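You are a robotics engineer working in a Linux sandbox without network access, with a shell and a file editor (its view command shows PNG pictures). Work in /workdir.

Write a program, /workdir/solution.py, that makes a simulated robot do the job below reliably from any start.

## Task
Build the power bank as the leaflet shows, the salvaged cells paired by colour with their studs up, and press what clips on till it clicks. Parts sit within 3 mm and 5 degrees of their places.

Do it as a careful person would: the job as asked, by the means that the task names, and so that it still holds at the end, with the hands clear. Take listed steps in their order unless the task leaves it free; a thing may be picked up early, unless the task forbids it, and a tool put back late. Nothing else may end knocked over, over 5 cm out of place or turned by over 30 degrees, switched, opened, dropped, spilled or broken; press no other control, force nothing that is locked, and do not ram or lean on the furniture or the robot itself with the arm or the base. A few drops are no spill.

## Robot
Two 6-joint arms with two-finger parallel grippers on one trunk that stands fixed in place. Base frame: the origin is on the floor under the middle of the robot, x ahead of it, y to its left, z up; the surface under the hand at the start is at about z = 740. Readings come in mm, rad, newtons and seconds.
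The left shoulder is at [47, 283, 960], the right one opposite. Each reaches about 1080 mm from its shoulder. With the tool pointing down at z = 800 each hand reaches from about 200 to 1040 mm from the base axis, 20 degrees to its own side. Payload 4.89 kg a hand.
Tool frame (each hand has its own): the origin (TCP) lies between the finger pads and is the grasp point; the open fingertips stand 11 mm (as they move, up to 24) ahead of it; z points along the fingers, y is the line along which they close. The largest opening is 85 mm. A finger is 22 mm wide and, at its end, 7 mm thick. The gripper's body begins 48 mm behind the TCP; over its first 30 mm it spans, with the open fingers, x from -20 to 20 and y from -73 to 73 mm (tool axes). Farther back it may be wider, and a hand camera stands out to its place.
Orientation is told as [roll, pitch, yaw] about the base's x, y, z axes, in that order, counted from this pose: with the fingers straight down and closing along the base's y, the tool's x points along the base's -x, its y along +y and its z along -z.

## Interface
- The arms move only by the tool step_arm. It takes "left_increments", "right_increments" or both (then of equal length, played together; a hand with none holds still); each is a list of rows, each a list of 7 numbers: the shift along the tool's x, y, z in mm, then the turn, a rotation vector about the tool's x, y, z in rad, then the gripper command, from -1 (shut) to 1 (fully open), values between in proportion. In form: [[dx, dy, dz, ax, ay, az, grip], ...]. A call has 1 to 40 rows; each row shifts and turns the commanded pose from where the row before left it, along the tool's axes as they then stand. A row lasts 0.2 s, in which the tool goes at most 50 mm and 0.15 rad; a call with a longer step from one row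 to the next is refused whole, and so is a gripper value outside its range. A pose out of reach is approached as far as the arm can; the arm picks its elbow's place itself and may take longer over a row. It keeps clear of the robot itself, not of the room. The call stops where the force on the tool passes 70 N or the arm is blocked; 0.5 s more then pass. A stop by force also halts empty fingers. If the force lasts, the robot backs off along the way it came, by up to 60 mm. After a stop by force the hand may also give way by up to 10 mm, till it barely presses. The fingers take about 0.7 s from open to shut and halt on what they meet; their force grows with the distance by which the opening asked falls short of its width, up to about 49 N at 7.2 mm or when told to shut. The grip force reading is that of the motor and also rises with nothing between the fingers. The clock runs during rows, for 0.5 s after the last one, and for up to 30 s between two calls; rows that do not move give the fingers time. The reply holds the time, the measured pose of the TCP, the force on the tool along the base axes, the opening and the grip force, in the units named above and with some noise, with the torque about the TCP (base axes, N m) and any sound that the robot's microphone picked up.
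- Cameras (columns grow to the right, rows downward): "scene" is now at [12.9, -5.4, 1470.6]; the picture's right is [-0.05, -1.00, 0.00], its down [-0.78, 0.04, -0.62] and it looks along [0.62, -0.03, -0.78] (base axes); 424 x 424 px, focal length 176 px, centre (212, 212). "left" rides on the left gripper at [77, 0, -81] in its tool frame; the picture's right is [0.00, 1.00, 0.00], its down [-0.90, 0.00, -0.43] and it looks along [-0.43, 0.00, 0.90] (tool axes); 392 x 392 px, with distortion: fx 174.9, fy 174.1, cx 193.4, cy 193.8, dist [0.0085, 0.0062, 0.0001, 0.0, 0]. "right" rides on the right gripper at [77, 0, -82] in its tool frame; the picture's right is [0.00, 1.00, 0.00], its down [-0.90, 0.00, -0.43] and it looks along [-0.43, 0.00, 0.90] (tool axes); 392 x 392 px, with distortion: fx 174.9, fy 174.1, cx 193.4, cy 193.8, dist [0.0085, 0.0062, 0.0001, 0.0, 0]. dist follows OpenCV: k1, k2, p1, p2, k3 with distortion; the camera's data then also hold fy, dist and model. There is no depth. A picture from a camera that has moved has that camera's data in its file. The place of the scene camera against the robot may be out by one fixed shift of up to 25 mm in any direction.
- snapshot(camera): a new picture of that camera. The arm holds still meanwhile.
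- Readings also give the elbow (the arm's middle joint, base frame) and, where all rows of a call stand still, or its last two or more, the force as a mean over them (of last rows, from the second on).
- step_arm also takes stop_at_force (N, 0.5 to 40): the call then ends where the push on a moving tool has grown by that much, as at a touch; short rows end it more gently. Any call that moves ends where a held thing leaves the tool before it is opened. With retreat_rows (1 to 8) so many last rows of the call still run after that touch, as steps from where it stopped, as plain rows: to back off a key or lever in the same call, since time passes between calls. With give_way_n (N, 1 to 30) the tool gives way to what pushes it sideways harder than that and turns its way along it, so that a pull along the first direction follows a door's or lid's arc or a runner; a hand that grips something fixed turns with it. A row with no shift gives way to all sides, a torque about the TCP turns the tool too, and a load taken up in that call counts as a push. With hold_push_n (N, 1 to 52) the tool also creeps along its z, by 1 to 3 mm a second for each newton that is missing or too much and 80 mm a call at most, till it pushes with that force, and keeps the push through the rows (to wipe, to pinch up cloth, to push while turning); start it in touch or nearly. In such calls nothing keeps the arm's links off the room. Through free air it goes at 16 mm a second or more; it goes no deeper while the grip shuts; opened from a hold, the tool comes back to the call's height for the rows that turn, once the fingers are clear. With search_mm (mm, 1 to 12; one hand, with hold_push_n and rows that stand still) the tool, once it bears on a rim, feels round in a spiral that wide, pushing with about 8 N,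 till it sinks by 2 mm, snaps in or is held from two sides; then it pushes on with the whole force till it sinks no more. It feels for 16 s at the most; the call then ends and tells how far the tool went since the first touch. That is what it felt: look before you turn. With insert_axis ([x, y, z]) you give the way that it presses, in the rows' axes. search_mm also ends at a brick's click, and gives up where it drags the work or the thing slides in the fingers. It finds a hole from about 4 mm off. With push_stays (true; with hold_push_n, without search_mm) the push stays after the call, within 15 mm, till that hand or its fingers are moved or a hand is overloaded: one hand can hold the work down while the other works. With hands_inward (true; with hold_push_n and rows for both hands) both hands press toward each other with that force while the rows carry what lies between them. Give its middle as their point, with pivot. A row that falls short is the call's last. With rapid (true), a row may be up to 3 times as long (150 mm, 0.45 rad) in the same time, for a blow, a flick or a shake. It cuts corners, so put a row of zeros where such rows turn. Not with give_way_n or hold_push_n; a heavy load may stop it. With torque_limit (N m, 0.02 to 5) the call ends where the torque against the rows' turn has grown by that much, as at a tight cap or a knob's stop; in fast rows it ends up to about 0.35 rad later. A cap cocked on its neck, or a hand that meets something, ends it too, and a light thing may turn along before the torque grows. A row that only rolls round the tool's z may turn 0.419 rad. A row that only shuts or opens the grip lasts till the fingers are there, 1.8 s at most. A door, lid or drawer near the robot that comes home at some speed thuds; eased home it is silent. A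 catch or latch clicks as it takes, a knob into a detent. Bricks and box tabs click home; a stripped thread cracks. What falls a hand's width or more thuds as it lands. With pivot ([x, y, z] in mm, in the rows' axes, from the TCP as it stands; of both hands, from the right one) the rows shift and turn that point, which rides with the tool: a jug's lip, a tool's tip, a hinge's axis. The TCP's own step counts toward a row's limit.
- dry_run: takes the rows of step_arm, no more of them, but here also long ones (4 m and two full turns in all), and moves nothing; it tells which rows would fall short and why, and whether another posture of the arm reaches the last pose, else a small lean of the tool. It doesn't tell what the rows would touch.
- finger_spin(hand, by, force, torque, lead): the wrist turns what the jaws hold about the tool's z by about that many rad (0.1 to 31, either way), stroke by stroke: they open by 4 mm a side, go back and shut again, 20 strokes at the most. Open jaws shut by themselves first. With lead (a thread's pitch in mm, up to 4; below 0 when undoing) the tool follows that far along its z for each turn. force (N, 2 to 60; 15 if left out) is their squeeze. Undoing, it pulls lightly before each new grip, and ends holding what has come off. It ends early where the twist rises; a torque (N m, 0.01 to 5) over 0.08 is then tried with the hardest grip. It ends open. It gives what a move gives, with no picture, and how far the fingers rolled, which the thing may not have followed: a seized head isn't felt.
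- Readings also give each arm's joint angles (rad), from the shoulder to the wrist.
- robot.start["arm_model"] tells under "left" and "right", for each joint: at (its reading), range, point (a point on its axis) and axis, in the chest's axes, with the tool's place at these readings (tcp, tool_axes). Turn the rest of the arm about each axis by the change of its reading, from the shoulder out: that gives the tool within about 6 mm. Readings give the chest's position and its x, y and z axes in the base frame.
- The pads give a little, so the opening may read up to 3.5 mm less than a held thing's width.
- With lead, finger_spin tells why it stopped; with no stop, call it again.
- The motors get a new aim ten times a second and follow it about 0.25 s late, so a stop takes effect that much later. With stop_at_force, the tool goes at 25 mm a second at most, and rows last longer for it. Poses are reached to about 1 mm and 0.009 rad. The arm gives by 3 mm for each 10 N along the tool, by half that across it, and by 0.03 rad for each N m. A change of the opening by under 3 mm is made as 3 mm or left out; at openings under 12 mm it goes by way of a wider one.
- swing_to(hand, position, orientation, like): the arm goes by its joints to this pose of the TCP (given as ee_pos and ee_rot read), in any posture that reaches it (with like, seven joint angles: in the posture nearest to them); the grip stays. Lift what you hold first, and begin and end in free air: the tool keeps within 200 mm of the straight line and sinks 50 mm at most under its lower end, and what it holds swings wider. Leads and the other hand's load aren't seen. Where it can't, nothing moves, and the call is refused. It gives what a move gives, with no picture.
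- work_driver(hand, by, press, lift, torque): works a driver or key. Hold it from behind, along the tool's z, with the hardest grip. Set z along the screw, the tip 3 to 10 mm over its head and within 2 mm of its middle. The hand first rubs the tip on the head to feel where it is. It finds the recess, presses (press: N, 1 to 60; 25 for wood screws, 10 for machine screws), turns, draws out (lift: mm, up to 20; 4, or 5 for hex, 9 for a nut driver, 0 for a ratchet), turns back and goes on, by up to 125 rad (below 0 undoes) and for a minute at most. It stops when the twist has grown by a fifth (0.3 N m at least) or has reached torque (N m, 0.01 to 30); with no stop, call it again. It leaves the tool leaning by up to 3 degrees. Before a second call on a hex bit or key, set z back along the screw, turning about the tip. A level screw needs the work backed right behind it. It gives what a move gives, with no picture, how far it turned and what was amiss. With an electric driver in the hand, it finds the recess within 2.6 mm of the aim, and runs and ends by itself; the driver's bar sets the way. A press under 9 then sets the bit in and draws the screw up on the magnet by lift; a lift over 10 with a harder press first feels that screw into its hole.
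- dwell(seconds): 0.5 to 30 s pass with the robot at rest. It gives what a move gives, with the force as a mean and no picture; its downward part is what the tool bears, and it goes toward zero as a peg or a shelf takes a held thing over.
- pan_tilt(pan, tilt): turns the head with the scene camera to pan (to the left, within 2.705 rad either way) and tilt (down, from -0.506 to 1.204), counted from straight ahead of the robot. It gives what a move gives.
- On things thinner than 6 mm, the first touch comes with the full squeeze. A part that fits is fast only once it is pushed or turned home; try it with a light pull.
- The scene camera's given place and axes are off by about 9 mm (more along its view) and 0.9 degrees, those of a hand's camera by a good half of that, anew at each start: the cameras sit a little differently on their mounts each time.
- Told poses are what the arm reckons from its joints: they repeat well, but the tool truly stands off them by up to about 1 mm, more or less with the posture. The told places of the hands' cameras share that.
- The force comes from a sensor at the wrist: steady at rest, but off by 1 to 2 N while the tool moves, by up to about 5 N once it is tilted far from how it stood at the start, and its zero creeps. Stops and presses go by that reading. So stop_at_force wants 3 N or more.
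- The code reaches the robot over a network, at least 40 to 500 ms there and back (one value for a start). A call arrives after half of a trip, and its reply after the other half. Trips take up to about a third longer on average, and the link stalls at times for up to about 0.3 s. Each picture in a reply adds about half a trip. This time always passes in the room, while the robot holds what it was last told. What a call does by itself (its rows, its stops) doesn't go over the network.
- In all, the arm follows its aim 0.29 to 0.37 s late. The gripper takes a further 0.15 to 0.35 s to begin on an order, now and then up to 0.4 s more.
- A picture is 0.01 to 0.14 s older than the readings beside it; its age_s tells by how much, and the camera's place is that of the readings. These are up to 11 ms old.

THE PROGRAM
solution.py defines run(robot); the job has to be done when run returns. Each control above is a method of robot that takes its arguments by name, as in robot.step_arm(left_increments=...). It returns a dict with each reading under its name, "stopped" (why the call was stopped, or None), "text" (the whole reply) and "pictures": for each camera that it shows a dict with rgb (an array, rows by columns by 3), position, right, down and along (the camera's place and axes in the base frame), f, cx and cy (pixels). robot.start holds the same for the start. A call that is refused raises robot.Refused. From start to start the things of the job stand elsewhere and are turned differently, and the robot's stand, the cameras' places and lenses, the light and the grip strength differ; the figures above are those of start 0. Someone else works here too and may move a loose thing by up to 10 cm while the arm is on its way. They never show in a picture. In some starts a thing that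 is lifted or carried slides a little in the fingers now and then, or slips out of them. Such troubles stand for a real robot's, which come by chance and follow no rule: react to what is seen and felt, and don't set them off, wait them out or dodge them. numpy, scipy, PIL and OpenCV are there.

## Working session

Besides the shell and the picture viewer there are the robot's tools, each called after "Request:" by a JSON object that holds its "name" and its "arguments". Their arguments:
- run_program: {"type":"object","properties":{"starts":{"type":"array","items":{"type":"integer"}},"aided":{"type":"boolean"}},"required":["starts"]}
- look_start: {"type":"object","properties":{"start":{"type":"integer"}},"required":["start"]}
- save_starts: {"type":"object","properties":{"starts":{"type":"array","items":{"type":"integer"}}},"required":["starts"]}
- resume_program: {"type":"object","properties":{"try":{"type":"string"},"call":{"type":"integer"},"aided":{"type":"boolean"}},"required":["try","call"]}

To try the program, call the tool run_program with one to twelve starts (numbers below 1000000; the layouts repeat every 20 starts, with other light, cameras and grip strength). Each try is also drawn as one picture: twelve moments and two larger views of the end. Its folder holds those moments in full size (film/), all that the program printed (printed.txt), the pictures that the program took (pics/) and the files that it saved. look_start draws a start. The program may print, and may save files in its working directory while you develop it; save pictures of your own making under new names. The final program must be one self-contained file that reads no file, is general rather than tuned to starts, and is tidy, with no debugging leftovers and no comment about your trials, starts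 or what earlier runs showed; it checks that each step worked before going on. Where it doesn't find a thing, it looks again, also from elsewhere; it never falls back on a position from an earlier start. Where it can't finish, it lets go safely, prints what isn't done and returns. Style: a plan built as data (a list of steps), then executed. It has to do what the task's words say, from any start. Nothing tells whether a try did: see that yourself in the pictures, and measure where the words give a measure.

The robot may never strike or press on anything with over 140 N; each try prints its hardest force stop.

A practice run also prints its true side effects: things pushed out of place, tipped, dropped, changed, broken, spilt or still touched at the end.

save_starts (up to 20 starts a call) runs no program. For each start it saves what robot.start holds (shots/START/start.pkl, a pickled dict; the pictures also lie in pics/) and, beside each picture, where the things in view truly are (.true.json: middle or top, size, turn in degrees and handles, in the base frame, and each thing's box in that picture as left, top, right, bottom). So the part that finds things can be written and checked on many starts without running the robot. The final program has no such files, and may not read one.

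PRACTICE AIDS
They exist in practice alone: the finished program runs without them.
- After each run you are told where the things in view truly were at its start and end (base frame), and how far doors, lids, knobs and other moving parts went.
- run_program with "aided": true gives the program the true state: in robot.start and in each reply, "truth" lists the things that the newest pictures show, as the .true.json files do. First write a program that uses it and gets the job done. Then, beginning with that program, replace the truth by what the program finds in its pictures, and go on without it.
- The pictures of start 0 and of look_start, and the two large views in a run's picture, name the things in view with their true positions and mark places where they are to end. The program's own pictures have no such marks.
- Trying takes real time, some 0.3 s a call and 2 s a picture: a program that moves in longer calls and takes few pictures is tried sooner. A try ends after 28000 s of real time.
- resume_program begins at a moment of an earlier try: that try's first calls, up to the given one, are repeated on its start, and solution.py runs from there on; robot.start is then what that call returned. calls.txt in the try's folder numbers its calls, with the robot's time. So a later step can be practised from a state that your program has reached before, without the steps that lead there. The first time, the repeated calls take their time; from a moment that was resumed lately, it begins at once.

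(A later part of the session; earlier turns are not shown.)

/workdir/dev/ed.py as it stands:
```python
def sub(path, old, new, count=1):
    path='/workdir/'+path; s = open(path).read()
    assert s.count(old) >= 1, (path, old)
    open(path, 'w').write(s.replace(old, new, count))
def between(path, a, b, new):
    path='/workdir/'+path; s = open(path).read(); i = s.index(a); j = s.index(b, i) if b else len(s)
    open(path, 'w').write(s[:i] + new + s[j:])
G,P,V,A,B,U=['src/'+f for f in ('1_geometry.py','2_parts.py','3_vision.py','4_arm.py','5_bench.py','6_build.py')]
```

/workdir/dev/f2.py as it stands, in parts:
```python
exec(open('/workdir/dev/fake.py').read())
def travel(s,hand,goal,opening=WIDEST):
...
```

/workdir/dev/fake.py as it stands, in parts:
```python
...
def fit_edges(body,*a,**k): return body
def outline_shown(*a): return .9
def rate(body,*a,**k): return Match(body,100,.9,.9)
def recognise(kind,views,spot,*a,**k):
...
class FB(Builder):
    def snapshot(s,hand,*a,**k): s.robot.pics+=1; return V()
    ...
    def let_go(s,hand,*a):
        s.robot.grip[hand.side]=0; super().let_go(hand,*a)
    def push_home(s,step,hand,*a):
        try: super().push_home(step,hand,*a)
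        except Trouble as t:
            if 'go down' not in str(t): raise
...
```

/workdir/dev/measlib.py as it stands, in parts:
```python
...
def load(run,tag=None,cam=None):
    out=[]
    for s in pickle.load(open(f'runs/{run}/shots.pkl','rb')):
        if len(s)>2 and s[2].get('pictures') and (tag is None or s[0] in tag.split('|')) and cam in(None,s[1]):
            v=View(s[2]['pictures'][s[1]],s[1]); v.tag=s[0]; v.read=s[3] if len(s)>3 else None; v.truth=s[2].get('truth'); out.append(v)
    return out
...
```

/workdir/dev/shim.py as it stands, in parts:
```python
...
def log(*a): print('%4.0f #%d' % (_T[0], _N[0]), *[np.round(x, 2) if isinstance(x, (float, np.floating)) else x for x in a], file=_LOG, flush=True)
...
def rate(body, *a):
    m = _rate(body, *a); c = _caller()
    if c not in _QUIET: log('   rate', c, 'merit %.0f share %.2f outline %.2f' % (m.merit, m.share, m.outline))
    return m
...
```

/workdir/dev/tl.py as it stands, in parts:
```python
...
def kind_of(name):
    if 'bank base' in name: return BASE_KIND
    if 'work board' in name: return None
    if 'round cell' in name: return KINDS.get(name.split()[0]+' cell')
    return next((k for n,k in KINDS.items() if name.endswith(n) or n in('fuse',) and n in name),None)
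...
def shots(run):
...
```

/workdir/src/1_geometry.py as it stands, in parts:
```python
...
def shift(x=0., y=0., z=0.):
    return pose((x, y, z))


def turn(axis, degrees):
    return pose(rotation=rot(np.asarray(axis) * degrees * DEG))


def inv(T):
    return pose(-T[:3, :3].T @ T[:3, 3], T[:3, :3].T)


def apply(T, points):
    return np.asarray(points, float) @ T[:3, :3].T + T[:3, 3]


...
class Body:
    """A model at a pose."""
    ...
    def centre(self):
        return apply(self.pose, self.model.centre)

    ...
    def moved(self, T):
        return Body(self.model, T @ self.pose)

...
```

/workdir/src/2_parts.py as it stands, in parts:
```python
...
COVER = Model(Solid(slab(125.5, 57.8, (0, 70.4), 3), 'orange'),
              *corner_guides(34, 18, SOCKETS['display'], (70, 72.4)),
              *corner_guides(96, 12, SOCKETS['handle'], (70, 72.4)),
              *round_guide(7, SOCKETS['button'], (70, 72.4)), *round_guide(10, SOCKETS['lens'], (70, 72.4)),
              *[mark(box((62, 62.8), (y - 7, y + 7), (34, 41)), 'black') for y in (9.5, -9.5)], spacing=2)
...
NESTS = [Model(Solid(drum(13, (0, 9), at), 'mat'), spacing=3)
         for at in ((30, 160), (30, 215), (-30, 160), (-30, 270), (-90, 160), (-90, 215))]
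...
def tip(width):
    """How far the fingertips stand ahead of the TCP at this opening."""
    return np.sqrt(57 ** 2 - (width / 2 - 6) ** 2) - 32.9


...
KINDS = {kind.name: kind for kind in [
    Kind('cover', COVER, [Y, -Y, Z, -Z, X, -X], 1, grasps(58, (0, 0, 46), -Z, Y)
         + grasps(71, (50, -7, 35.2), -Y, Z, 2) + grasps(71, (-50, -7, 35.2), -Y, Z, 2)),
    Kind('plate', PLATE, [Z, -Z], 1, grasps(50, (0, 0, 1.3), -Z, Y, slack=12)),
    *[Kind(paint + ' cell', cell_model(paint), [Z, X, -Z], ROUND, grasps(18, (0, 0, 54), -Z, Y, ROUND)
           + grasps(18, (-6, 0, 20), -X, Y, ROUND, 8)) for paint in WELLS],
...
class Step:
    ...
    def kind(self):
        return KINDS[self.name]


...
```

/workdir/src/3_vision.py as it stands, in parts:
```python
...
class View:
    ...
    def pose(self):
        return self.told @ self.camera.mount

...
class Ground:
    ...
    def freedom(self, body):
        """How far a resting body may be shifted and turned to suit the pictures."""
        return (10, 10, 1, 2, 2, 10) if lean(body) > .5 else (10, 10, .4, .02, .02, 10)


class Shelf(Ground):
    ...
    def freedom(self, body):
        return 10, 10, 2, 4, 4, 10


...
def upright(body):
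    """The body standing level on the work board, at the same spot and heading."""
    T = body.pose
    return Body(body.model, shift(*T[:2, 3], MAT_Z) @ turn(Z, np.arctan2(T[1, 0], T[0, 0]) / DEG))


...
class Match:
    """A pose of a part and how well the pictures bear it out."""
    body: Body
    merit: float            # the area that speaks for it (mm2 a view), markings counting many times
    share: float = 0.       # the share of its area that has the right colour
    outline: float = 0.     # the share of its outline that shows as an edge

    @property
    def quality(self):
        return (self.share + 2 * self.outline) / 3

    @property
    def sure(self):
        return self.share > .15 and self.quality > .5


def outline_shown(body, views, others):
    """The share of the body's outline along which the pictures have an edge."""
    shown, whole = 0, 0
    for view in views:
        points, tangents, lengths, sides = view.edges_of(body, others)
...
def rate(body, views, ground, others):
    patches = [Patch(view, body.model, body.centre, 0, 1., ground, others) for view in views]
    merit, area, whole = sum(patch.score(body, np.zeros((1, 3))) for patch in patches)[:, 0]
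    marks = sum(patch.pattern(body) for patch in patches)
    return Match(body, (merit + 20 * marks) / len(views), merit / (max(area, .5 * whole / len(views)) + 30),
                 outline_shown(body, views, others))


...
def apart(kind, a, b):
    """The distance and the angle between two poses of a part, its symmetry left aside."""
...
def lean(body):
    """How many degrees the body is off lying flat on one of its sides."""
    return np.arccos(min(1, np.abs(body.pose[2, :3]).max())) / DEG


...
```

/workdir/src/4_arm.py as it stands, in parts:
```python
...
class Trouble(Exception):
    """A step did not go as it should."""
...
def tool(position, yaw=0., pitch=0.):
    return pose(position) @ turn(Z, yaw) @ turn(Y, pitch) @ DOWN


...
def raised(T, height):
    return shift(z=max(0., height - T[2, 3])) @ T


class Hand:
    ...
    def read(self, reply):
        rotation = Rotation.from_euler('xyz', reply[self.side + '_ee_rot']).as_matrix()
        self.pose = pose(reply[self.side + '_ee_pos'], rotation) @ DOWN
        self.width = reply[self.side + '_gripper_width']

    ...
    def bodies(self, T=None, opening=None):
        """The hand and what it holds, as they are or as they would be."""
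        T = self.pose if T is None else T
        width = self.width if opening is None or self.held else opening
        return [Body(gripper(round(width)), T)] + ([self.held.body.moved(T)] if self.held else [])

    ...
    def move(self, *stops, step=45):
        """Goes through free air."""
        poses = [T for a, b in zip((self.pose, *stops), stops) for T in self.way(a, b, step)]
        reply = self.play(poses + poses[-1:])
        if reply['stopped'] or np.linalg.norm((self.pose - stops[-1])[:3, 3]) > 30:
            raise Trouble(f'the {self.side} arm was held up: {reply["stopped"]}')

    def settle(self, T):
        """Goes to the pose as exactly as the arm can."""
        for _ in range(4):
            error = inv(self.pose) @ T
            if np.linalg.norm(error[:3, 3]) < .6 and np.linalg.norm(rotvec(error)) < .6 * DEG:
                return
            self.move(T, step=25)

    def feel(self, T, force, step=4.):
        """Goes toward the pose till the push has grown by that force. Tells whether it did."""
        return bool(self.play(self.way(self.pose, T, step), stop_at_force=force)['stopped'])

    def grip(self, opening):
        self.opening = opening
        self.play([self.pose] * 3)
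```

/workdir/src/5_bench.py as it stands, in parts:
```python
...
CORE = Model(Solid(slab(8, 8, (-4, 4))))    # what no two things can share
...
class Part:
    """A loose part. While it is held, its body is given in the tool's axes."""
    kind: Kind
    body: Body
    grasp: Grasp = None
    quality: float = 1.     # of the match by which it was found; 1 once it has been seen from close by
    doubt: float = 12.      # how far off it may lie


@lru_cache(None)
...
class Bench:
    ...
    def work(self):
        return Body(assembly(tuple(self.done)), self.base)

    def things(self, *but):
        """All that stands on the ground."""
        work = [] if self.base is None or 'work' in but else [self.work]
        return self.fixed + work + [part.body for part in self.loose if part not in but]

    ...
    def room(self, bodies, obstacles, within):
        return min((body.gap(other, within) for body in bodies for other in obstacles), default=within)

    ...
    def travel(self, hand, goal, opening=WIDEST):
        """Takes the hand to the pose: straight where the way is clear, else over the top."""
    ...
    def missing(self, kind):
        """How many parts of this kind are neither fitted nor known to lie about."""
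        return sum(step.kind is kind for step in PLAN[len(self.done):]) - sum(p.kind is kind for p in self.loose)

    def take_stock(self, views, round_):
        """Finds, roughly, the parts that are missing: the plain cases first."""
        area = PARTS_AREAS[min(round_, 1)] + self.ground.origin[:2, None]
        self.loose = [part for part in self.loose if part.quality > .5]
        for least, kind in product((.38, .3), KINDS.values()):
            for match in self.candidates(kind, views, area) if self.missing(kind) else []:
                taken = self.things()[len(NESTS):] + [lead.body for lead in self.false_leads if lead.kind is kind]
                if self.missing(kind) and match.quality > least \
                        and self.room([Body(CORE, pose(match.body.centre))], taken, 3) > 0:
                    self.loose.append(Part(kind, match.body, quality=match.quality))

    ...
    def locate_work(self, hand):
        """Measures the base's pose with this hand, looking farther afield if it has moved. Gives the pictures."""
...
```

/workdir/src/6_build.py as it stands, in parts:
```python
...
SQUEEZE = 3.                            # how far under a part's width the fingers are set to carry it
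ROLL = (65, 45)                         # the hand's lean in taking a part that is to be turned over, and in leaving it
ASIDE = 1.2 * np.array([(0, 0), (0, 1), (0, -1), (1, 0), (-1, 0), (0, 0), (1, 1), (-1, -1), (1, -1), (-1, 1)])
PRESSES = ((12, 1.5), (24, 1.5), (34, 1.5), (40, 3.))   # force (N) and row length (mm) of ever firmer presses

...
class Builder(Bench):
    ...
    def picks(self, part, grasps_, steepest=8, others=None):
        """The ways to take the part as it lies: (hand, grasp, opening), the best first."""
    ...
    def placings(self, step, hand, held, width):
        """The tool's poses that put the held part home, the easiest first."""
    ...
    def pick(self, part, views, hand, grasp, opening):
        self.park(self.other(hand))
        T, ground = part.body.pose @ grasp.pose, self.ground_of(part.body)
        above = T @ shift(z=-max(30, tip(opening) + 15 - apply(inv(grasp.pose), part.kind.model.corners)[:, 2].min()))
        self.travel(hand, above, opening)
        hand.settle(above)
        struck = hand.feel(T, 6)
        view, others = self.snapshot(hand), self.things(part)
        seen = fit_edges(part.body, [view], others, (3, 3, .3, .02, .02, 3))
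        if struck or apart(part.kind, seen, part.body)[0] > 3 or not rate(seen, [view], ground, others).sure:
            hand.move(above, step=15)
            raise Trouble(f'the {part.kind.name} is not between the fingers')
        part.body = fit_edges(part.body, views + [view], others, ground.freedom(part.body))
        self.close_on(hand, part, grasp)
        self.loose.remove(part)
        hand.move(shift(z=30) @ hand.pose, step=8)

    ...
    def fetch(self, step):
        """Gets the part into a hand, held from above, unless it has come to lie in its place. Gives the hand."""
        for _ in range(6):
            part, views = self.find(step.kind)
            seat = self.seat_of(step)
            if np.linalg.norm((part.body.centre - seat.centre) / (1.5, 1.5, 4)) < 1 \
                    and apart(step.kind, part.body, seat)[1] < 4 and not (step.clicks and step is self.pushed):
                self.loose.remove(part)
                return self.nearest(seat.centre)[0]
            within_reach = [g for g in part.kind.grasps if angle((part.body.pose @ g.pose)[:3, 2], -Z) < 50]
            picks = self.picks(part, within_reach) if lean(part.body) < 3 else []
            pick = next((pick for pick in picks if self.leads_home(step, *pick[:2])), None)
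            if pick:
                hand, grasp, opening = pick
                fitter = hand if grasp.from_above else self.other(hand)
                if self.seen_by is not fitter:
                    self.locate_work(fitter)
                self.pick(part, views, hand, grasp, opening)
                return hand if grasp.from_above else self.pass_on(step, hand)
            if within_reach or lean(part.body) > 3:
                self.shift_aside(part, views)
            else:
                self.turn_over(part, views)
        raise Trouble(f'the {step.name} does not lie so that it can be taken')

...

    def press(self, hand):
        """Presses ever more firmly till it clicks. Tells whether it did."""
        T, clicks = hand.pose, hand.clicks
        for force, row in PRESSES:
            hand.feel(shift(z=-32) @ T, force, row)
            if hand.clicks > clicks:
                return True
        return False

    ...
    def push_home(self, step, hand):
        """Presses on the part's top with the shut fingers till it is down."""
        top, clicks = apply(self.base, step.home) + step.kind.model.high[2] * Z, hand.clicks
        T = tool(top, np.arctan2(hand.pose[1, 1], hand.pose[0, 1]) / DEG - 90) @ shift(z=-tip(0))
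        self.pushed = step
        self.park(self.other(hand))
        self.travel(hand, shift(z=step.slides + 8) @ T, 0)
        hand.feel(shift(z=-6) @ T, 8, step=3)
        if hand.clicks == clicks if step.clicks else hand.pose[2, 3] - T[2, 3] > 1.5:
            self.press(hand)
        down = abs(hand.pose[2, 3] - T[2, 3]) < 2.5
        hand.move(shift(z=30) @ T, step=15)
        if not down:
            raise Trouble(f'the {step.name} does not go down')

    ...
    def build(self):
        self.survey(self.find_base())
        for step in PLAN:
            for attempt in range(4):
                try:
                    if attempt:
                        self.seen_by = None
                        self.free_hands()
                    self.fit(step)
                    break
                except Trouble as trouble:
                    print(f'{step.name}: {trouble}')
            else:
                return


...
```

```bash
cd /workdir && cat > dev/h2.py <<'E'
exec(open('/workdir/dev/tl.py').read())
import collections
R=collections.defaultdict(list)
for run in sorted(glob.glob('runs/018_start*')):
    for v in shots(run):
        if v.held and v.tool[2,2]<-.99 and np.linalg.norm((v.held.centre-v.work.centre)[:2])<60 and v.held.bottom>765:
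            A=v.tool[:3,:3]
            a=fit_edges(v.held,[v],[],(.3,.7,.7,1,.4,.5),A); b=fit_edges(v.held,[v],[],(.3,.7,5,1,.4,.5),A,(8,6,4,3,2,1.5))
            t=[x for x in v.d['truth'] if kind_of(x['name']) is KINDS[v.name] and np.linalg.norm(np.array(x['centre'])-v.held.centre)<20]
            tz=((np.array(t[0]['centre'])-v.held.centre)@A) if t else np.full(3,np.nan)
            w=rate(v.work,[v],v.ground,[v.held]+v.loose)
            R[v.name.split()[-1]].append([*((a.pose-v.held.pose)[:3,3]@A),*((b.pose-v.held.pose)[:3,3]@A),*tz,outline_shown(a,[v],[]),outline_shown(b,[v],[]),w.share,w.outline])
np.set_printoptions(precision=1)
for k,r in R.items():
    r=np.array(r); print(k,len(r),'firm',r[:,:3].mean(0),r[:,:3].std(0),'free',r[:,3:6].mean(0),r[:,3:6].std(0),'true',np.nanmean(r[:,6:9],0),np.nanstd(r[:,6:9],0),'outl %.2f %.2f min %.2f'%(r[:,9].mean(),r[:,10].mean(),r[:,10].min()),'work share min %.2f outl min %.2f'%(r[:,11].min(),r[:,12].min()))
    print('    z free',r[:,5],'\n    z true',r[:,8])
E
python3 dev/h2.py; cat > dev/mv.py <<'E'
import pickle,glob,sys,numpy as np
for run in sys.argv[1:]:
    S=pickle.load(open(run+'/shots.pkl','rb')); last={}; out=[]
    for d in S:
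        for t in d['truth']:
            n=t['name']
            if 'cell' in n: continue
            c=np.array(t['centre'])
            if n in last and c[2]<780 and last[n][2]<780 and np.linalg.norm(c-last[n])>8 and 'plug' not in n: out.append('#%d d%d %s %s->%s'%(d['n'],d['done'],n.split()[-1],last[n].astype(int),c.astype(int)))
            last[n]=c
    print(run[-7:],'; '.join(out))
E
python3 dev/mv.py runs/018_*
```

```text
_start0 #355 d10 display [760 -98 751]->[726 -68 750]
_start1 #292 d8 link [444 290 748]->[488 301 750]; #473 d10 display [ 554 -108  751]->[ 588 -160  750]
start10 #293 d8 link [540 269 747]->[590 201 750]
_start2 #195 d6 board [ 544 -224  755]->[ 509 -359  755]; #277 d8 link [440  20 748]->[488   0 750]; #406 d11 button [441 -97 745]->[ 468 -101  751]
_start3 #251 d7 plate [692 298 751]->[738 231 751]
_start4 #292 d8 link [489 197 744]->[539 151 750]
_start5 #206 d6 board [ 531 -233  755]->[ 660 -329  755]; #305 d9 cover [ 747 -174  775]->[ 776 -130  775]
_start8 Traceback (most recent call last):
  File "/workdir/dev/h2.py", line 6, in <module>
    if v.held and v.tool[2,2]<-.99 and np.linalg.norm((v.held.centre-v.work.centre)[:2])<60 and v.held.bottom>765:
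                                                                     ^^^^^^^^^^^^^
AttributeError: 'bool' object has no attribute 'centre'
```

```bash
cd /workdir && sed -i 's/if v.held and v.tool/if v.held and v.work and v.tool/' dev/h2.py && python3 dev/h2.py
```

```text
cell 48 firm [ 0.1 -0.2 -0.1] [0.2 0.5 0.3] free [ 0.2 -0.2 -0.4] [0.2 0.6 0.9] true [ 0.  -0.1 -0.4] [0.6 0.6 0.6] outl 0.82 0.84 min 0.62 work share min 0.54 outl min 0.76
    z free [-0.1 -1.   0.3  0.  -0.3 -0.8 -0.4  0.1 -0.4  1.7  1.1  0.5 -0.8 -0.8 -0.2 -2.4  1.3 -0.5 -1.  -1.5 -1.1 -1.3 -1.7 -1.3 -1.4 -0.7 -0.6 -0.7  1.9 -0.5 -0.3 -0.8 -0.6  0.4 -1.  -0.3 -1.4 -1.2  0.2
  0.3  1.  -1.   0.4 -0.5  0.4 -0.2  0.5 -1. ] 
    z true [-0.7 -1.8 -1.1 -0.7 -0.6 -0.4  0.1 -0.9 -1.1  0.1 -0.2 -1.2 -0.7 -0.8 -0.1 -0.9 -1.  -0.4 -0.3 -0.1 -0.4 -0.2 -0.1  0.5 -1.3 -0.1  0.8 -0.3  2.   0.4 -0.5 -1.2 -1.3  0.1 -0.3 -0.2 -0.8 -0.8  0.3
 -0.6  0.5 -0.1 -0.5 -0.5 -0.5 -1.2 -0.1 -0.9]
board 8 firm [0.  0.6 0.2] [0.1 0.5 0.3] free [-0.   0.6  0.1] [0.1 0.5 1.2] true [-0.3  0.5  0. ] [0.9 0.4 0.5] outl 0.85 0.84 min 0.76 work share min 0.52 outl min 0.79
    z free [ 0.4  0.7  0.2 -2.9 -0.1  0.5  0.9  1. ] 
    z true [ 0.1 -0.   0.7 -0.9 -0.2 -0.1  0.6 -0. ]
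plate 8 firm [-0.2  0.2 -0. ] [0.5 0.7 0.4] free [-0.3  0.2 -0. ] [0.7 0.7 0.4] true [0.  0.2 0.7] [0.8 0.3 0.4] outl 0.78 0.81 min 0.69 work share min 0.39 outl min 0.53
    z free [-0.1 -1.   0.1  0.1  0.1 -0.3  0.5  0.4] 
    z true [0.7 0.3 1.3 0.6 1.1 0.7 0.8 0.2]
fuse 8 firm [0.  0.1 0.4] [0.2 0.6 0.4] free [-0.   0.1  0.5] [0.1 0.6 0.7] true [-0.2  0.1  0.3] [0.6 0.3 0.7] outl 0.64 0.64 min 0.61 work share min 0.14 outl min 0.52
    z free [ 0.3  1.2  0.7 -0.5  0.5  0.   0.1  1.8] 
    z true [-0.5  1.8  0.2  0.3  0.6 -0.2  0.1 -0. ]
cover 9 firm [-0.2  0.2 -0.1] [0.5 0.4 0.4] free [-0.2  0.2 -0.1] [0.6 0.4 0.4] true [-0.  -0.3 -0.5] [0.9 0.3 0.5] outl 0.95 0.97 min 0.82 work share min 0.00 outl min 0.16
    z free [ 0.   0.2 -0.9 -0.3 -0.6  0.2  0.2  0.  -0. ] 
    z true [-0.1 -0.2 -1.2 -0.7 -1.3 -0.1 -0.2  0.3 -0.6]
display 7 firm [-0.3  0.2  0.1] [0.1 0.2 0.3] free [-0.3  0.2  0.1] [0.1 0.2 0.5] true [ 0.1 -0.2  0.6] [0.8 0.2 0.5] outl 0.76 0.76 min 0.73 work share min 0.83 outl min 0.67
    z free [-0.3  0.8  0.1 -0.3  0.5 -0.4  0.6] 
    z true [ 0.1  0.8  1.1  0.7  0.8 -0.3  0.9]
button 5 firm [0.1 0.4 0.1] [0.1 0.4 0.5] free [0.  0.5 0.4] [0.  0.5 1. ] true [-0.   0.1  0.3] [0.8 0.4 0.5] outl 0.80 0.83 min 0.64 work share min 0.77 outl min 0.83
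    z free [ 2.  -1.1  0.3  0.2  0.6] 
    z true [-0.4  0.2 -0.1  0.9  0.8]
lens 4 firm [-0.   0.1 -0.2] [0.1 0.3 0.1] free [ 0.   0.1 -0.3] [0.  0.3 0.1] true [ 0.3 -0.1  1. ] [0.5 0.6 0.6] outl 0.96 0.94 min 0.89 work share min 0.70 outl min 0.81
    z free [-0.4 -0.4 -0.5 -0.1] 
    z true [1.8 0.7 1.3 0.3]
handle 4 firm [-0.  -0.1  0.8] [0.2 0.4 0.5] free [-0.2 -0.2  1.3] [0.2 0.6 0.6] true [-0.1  0.   0. ] [0.3 0.4 0.4] outl 0.79 0.83 min 0.76 work share min 0.55 outl min 0.86
    z free [0.8 0.6 1.6 2. ] 
    z true [-0.3  0.2  0.6 -0.4]
```

```bash
cd /workdir && for r in runs/018_*; do echo -n "${r: -7} "; grep -E "arm [lr] \[8\]" $r/log.txt | sed -E 's/.*arm ([lr]) \[8\] \[[^,]*, [^,]*, ([0-9.]+)\].*/\1\2/' | tr '\n' ' '; echo; done; python3 -c "
exec(open('dev/tl.py').read()); print(746+3+65+tip(0))"; grep -h "lower True" runs/018_*/log.txt | awk '{print $NF}' | tr -d ']' | tr '\n' ' '
```

```text
_start0 l837.7 l838.0 l838.0 l837.8 l837.9 l838.1 
_start1 l837.7 l837.8 l837.5 l837.6 l837.8 l837.9 
start10 l837.4 l837.4 l837.5 r837.8 l837.5 l837.4 
_start2 l837.2 l837.3 l837.2 l837.4 l837.3 l837.5 
_start3 l838.7 l838.7 l838.6 l838.6 l838.6 l838.6 
_start4 l837.9 l837.9 l838.0 l837.9 l838.0 l838.0 
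_start5 l837.9 l837.8 l838.2 l837.8 l837.9 l837.8 
_start8 l837.6 l837.6 l837.6 l837.5 l837.5 l837.6 
837.7833308830735
11.6 12.3  11.8 11.3  1.7 0.2 0.9 2.1  12.2 11.5 12.1 12.6   0.8 1.8 1.8 0.9 0.4 12.1 11.8 12.2  11.4 11.3 2.8 0.8 1.4 2.1 0.8 11.7 12.1 11.5 11.6 12.5 12.4 2.5 0.6 1.8 1.8 0.1 1.6  -1.7  12.3 11.8 11.4 12.2 11.5 2.4 0.8 1.8 2.1  0.8  0.1 11.8 11.9 12.2 12.3 12.4 12.4 1.4 0.3 1.3  -0.3 -2.1 1.3 2.4 1.1 12.4 11.1 12.3 11.8 12.5 11.6  0.4 1.4 2.4 1.3 1.3 1.2 -0.4 12.1 11.3 11.9 12.5 12.4 11.6 1.3 -0.2 -0.7  -0.3 
```

```bash
cd /workdir && grep -m1 -A14 "push_home" runs/018_start3/log.txt | cut -c1-170; diff <(sed -n '/def push_home/,/def sits/p' runs/018_start3/solution.py) <(sed -n '/def push_home/,/def sits/p' src/6_build.py)
```

```text
 106 #53 push_home
 110 #55    arm l [8] [663.9, -6.3, 838.7] F [0.5, 0.3, 1.9] w 0.0 stopped in row 9 (left hand): force
 112 #56    arm l [12] [663.5, -6.2, 838.6] F [0.4, 0.6, 2.6] w 0.0 stopped in row 6 (left hand): force
 114 #57    arm l [24] [664.0, -6.5, 838.7] F [0.7, 0.3, 2.9] w 0.0 stopped in row 11 (left hand): force
 118 #58    arm l [34] [664.0, -6.7, 838.6] F [1.1, 0.3, 4.1] w 0.0 stopped in row 14 (left hand): force
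 120 #59    arm l [40] [665.7, -7.4, 838.5] F [0.2, -0.8, 6.4] w 0.0 stopped in row 9 (left hand): force
 122 #60 sits
 129 #64    fit locate_work 2 moved [ 0.9 -0.5 -0.5] [-0.  -0.  -0.1]
 129 #64    rate locate_work merit 7034 share 0.91 outline 0.94
 129 #64 work l [649.7 -49.6 746. ][  0.    0.  -90.1] [([650.0, -50.0, 757.0], -90.0, 0)]
 129 #64    fit sits 2 moved [-0.   0.3 -0.5] [ 0.2  0.1 -0.5]
 129 #64    rate sits merit 533 share 0.56 outline 0.69
 129 #64 ==== STEP green cell 1
 137 #68    rec green cell 0.71/0.78 [(671, 0), (356, 180)]
 137 #68    rec blue cell 0.70/0.80 [(664, 0), (378, 180)]
```

```bash
cd /workdir && python3 - <<'E'
exec(open('dev/ed.py').read())
# vision: how much of a body is in view
sub(V,"""    outline: float = 0.     # the share of its outline that shows as an edge
""","""    outline: float = 0.     # the share of its outline that shows as an edge
    in_view: float = 0.     # the share of its area that nothing hides
""")
sub(V,"""                 outline_shown(body, views, others))
""","""                 outline_shown(body, views, others), area / max(whole, 1))
""")
sub(V,"""        return self.share > .15 and self.quality > .5
""","""        return self.share > .15 and self.quality > .5

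    @property
    def absent(self):
        \"\"\"Whether the place is in view and does not show the part.\"\"\"
        return self.in_view > .4 and self.outline < .5 and not self.sure
""")
# bench
sub(B,"""    doubt: float = 12.      # how far off it may lie
""","""    doubt: float = 12.      # how far off it may lie
    missed: bool = False    # whether the fingers have once come back from it empty
""")
sub(B,"""                taken = self.things()[len(NESTS):] + [lead.body for lead in self.false_leads if lead.kind is kind]
                if self.missing(kind) and match.quality > least \\
                        and self.room([Body(CORE, pose(match.body.centre))], taken, 3) > 0:
""","""                taken = self.room([Body(CORE, pose(match.body.centre))], self.things()[len(NESTS):], 3) <= 0
                tried = any(lead.kind is kind and apart(kind, lead.body, match.body)[0] < 8 for lead in self.false_leads)
                if self.missing(kind) and match.quality > least and not taken and not tried:
""")
# build
between(U,"ASIDE = ","PRESSES =","""ASIDE = [[(0, 0, 0), (0, 1.2, 0), (0, -1.2, 0), (1.2, 0, 0), (-1.2, 0, 0)],     # tries at entering: x, y and degrees
         [(0, 0, .8), (0, 0, -.8), (1.2, 1.2, 0), (-1.2, -1.2, 0), (1.2, -1.2, 0), (-1.2, 1.2, 0), (2.4, 0, 0),
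          (-2.4, 0, 0)]]
""")
sub(U,"""        seen = fit_edges(part.body, [view], others, (3, 3, .3, .02, .02, 3))
        if struck or apart(part.kind, seen, part.body)[0] > 3 or not rate(seen, [view], ground, others).sure:
            hand.move(above, step=15)
            raise Trouble(f'the {part.kind.name} is not between the fingers')
        part.body = fit_edges(part.body, views + [view], others, ground.freedom(part.body))
""","""        seen = rate(fit_edges(part.body, [view], others, (3, 3, .3, .02, .02, 3)), [view], ground, others)
        gone = seen.absent or apart(part.kind, seen.body, part.body)[0] > 3
        if struck or gone and not part.missed:
            part.missed = True
            hand.move(above, step=15)
            raise Trouble(f'the {part.kind.name} is not between the fingers')
        if not gone:
            part.body = fit_edges(part.body, views + [view], others, ground.freedom(part.body))
""")
between(U,"    def press(self, hand):","    def push_home(",'''    def press(self, hand, presses=PRESSES):
        """Presses ever more firmly till it clicks."""
        T, clicks = hand.pose, hand.clicks
        for force, row in presses:
            if hand.clicks == clicks:
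                hand.feel(shift(z=-32) @ T, force, row)

    def line_up(self, step, hand):
        """Brings the held part over its place and measures both in one picture. Gives the tool's pose at home."""
        held = hand.held
        for _ in range(3):
            goals = self.placings(step, hand, held.body.pose, held.grasp.width)
            if not goals:
                raise Trouble(f'the {step.name} cannot be fitted as it is held')
            seat = inv(self.base) @ goals[0] @ held.body.pose
            self.travel(hand, shift(z=step.entry + HOVER) @ goals[0])
            views, body, axes = [self.snapshot(hand)], hand.bodies()[1], hand.pose[:3, :3]
            firm = fit_edges(body, views, [], (.3, .7, .7, 1, .4, .5), axes)
            slid = fit_edges(body, views, [], (.3, .7, 5, 1, .4, .5), axes, (8, 6, 4, 3, 2, 1.5))
            held.body = (slid if firm.centre[2] - slid.centre[2] > 2 else firm).moved(inv(hand.pose))
            others = self.things('work') + hand.bodies()[1:]
            work = fit_edges(self.work, views, others, (.7, .7, .1, .02, .02, .4))
            if not rate(work, views, self.ground, others).absent:
                self.base = upright(work).pose
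                return self.base @ seat @ inv(held.body.pose)
            self.locate_work(hand)
        raise Trouble('the base does not stay in its place')

    def lower(self, step, hand, T):
        """Feels the way down to T, more firmly the farther the part has entered. Tells whether it got there."""
        def height():
            return hand.pose[2, 3] - T[2, 3]

        hand.settle(shift(z=step.entry + 3) @ T)
        hand.feel(shift(z=step.slides or -4) @ T, 5, step=3 if step.entry > 20 else 2)
        for force, entered in ((12, step.entry - 2), (24, min(8, step.entry - 4))):
            if step.slides + 3 < height() < entered:
                hand.feel(shift(z=step.slides or -4 - force / 3) @ T, force, step=2)
        return height() < step.slides + 3.5

    def insert(self, step, hand):
        """Puts the held part into its place, trying a little to each side if need be, presses it and lets go."""
        held, clicks, presses = hand.held, hand.clicks, 0
        for tries in ASIDE:
            T = self.line_up(step, hand)
            for x, y, degrees in tries:
                entered = self.lower(step, hand, T @ shift(x, y) @ turn(Z, degrees))
                if entered and not step.slides and hand.clicks == clicks:
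                    hand.grip(0)
                    self.press(hand, PRESSES if step.clicks else PRESSES[:2])
                    presses += 1
                down = hand.pose[2, 3] - T[2, 3] < step.slides + 3.5
                if hand.clicks > clicks or down and (not step.clicks or presses > 3):
                    above = -apply(held.body.pose, held.kind.model.corners)[:, 2].min()
                    return self.let_go(hand, 6, max(30, above + tip(held.grasp.width) + 18))
                hand.move(raised(hand.pose, T[2, 3] + step.entry + 4), step=10)
        raise Trouble(f'the {step.name} does not go in')

''')
sub(U,"ROLL = (65","HOVER = 12.                             # how far over the work a part is held to line it up\nROLL = (65")
sub(U,"hand.pose[2, 3] - T[2, 3] > 1.5:","hand.pose[2, 3] - T[2, 3] > 2.2:")
sub(U,"down = abs(hand.pose[2, 3] - T[2, 3]) < 2.5","down = -2.5 < hand.pose[2, 3] - T[2, 3] < 3")
sub(U,"for attempt in range(4):\n                try:\n                    if attempt:","for attempt in range(ATTEMPTS):\n                try:\n                    if attempt:")
sub(U,"PRESSES = (","ATTEMPTS = 7                            # at each step\nPRESSES = (")
sub('dev/fake.py',"def rate(body,*a,**k): return Match(body,100,.9,.9)","def rate(body,*a,**k): return Match(body,100,.9,.9,1)")
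sub('dev/shim.py',"'merit %.0f share %.2f outline %.2f' % (m.merit, m.share, m.outline)","'merit %.0f share %.2f outline %.2f view %.2f' % (m.merit, m.share, m.outline, m.in_view)")
E
cat > dev/h3.py <<'E'
exec(open('/workdir/dev/tl.py').read())
# pre-grasp check replay: all 'rate pick' shots
import re
for run in sorted(glob.glob('runs/018_start*')):
    ns=[int(l.split()[1][1:]) for l in open(run+'/log.txt') if ' rate pick ' in l]; out=[]
    for v in shots(run):
        if v.n in ns:
            b=min(v.loose,key=lambda b:np.linalg.norm(b.centre-v.tool[:3,3])+(0 if b.model is not COVER else -40)); others=[o for o in v.loose if o is not b]+[v.work]
            m=rate(fit_edges(b,[v],others,(3,3,.3,.02,.02,3)),[v],v.ground,others); off=np.linalg.norm(m.body.centre-b.centre)
            # the same place shifted: would a missing part be noticed?
            g=b.moved(pose(v.tool[:3,0]*-0+v.tool[:3,1]*0))
            if not m.sure or m.in_view<.5 or off>2: out.append('%s v%.2f s%.2f o%.2f off%.1f %s'%(b.model.paint,m.in_view,m.share,m.outline,off,'ABSENT' if m.absent else ''))
    print(run[-3:],out)
E
python3 dev/h3.py; python3 - <<'E'
import glob,json
s=set()
for f in glob.glob('/workdir/shots/*/pics/*.true.json'):
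    for t in json.load(open(f))['things']:
        if 'cell' in t['name']: s.add(t['tilt'])
print(s)
E
```

```text
rt0 ['black v0.08 s0.01 o0.25 off0.6 ', 'black v0.09 s-0.02 o0.28 off0.0 ', 'black v0.07 s-0.03 o0.23 off0.4 ']
rt1 ['white v1.00 s-0.47 o0.95 off0.7 ', 'white v1.00 s-0.17 o0.95 off0.3 ', 'white v1.00 s-0.15 o0.83 off0.4 ', 'white v1.00 s-0.19 o0.90 off0.3 ']
t10 ['green v0.00 s0.00 o0.00 off0.0 ', 'green v0.00 s0.00 o0.00 off0.0 ', 'green v0.00 s0.00 o0.00 off0.0 ', 'green v0.00 s0.00 o0.00 off0.0 ']
rt2 []
rt3 []
rt4 []
rt5 []
rt8 ['green v0.00 s0.00 o0.00 off0.0 ', 'green v0.00 s0.00 o0.00 off0.0 ', 'green v0.00 s0.00 o0.00 off0.0 ', 'green v0.00 s0.00 o0.00 off0.0 ']
{0, 90}
```

```bash
cd /workdir && python3 - <<'E'
exec(open('dev/ed.py').read())
between(U,"    def line_up(self","    def lower(",'''    def line_up(self, step, hand, located=False):
        """Brings the held part over its place and measures both in one picture. Gives the tool's pose at home."""
        held = hand.held
        goals = self.placings(step, hand, held.body.pose, held.grasp.width)
        if not goals:
            raise Trouble(f'the {step.name} cannot be fitted as it is held')
        seat = inv(self.base) @ goals[0] @ held.body.pose
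        self.travel(hand, shift(z=step.entry + HOVER) @ goals[0])
        views, body, axes = [self.snapshot(hand)], hand.bodies()[1], hand.pose[:3, :3]
        firm = fit_edges(body, views, [], (.3, .7, .7, 1, .4, .5), axes)
        slid = fit_edges(body, views, [], (.3, .7, 5, 1, .4, .5), axes, (8, 6, 4, 3, 2, 1.5))
        held.body = (slid if firm.centre[2] - slid.centre[2] > 2 else firm).moved(inv(hand.pose))
        others = self.things('work') + hand.bodies()[1:]
        work = fit_edges(self.work, views, others, (.7, .7, .1, .02, .02, .4))
        if not located and rate(work, views, self.ground, others).absent:
            self.locate_work(hand)
            return self.line_up(step, hand, True)
        self.base = upright(work).pose
        return self.base @ seat @ inv(held.body.pose)

''')
sub(U,"""            picks = self.picks(part, within_reach) if lean(part.body) < 3 else []
""","""            picks = self.picks(part, [g for g in within_reach if lean(part.body) < 3 or not g.from_above], 16)
""")
E
./fk && ./mk dev
```

```text
0 15 calls 262 rows 2270 pics 114 4s 
1 15 calls 292 rows 2466 pics 123 11s shift_aside:fuse | shift_aside:display | shift_aside:lens
2 15 calls 292 rows 2436 pics 123 9s shift_aside:board | shift_aside:fuse | shift_aside:button
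3 15 calls 266 rows 2220 pics 113 4s shift_aside:plate
4 15 calls 272 rows 2348 pics 117 4s shift_aside:fuse
5 15 calls 274 rows 2386 pics 117 5s shift_aside:board
6 15 calls 262 rows 2242 pics 114 4s 
7 15 calls 271 rows 2338 pics 116 4s shift_aside:board
8 15 calls 253 rows 2083 pics 108 3s 
9 15 calls 269 rows 2269 pics 115 4s shift_aside:fuse
10 15 calls 287 rows 2577 pics 122 5s shift_aside:fuse
11 15 calls 278 rows 2372 pics 121 5s shift_aside:board
12 15 calls 261 rows 2294 pics 113 3s 
13 15 calls 268 rows 2302 pics 118 3s 
14 15 calls 262 rows 2255 pics 114 3s 
15 15 calls 262 rows 2214 pics 114 3s 
16 15 calls 266 rows 2227 pics 113 4s shift_aside:lens
17 15 calls 266 rows 2265 pics 113 3s shift_aside:cover
18 15 calls 256 rows 2186 pics 110 3s 
19 15 calls 282 rows 2372 pics 120 10s shift_aside:board | shift_aside:display
1693 solution.py
```

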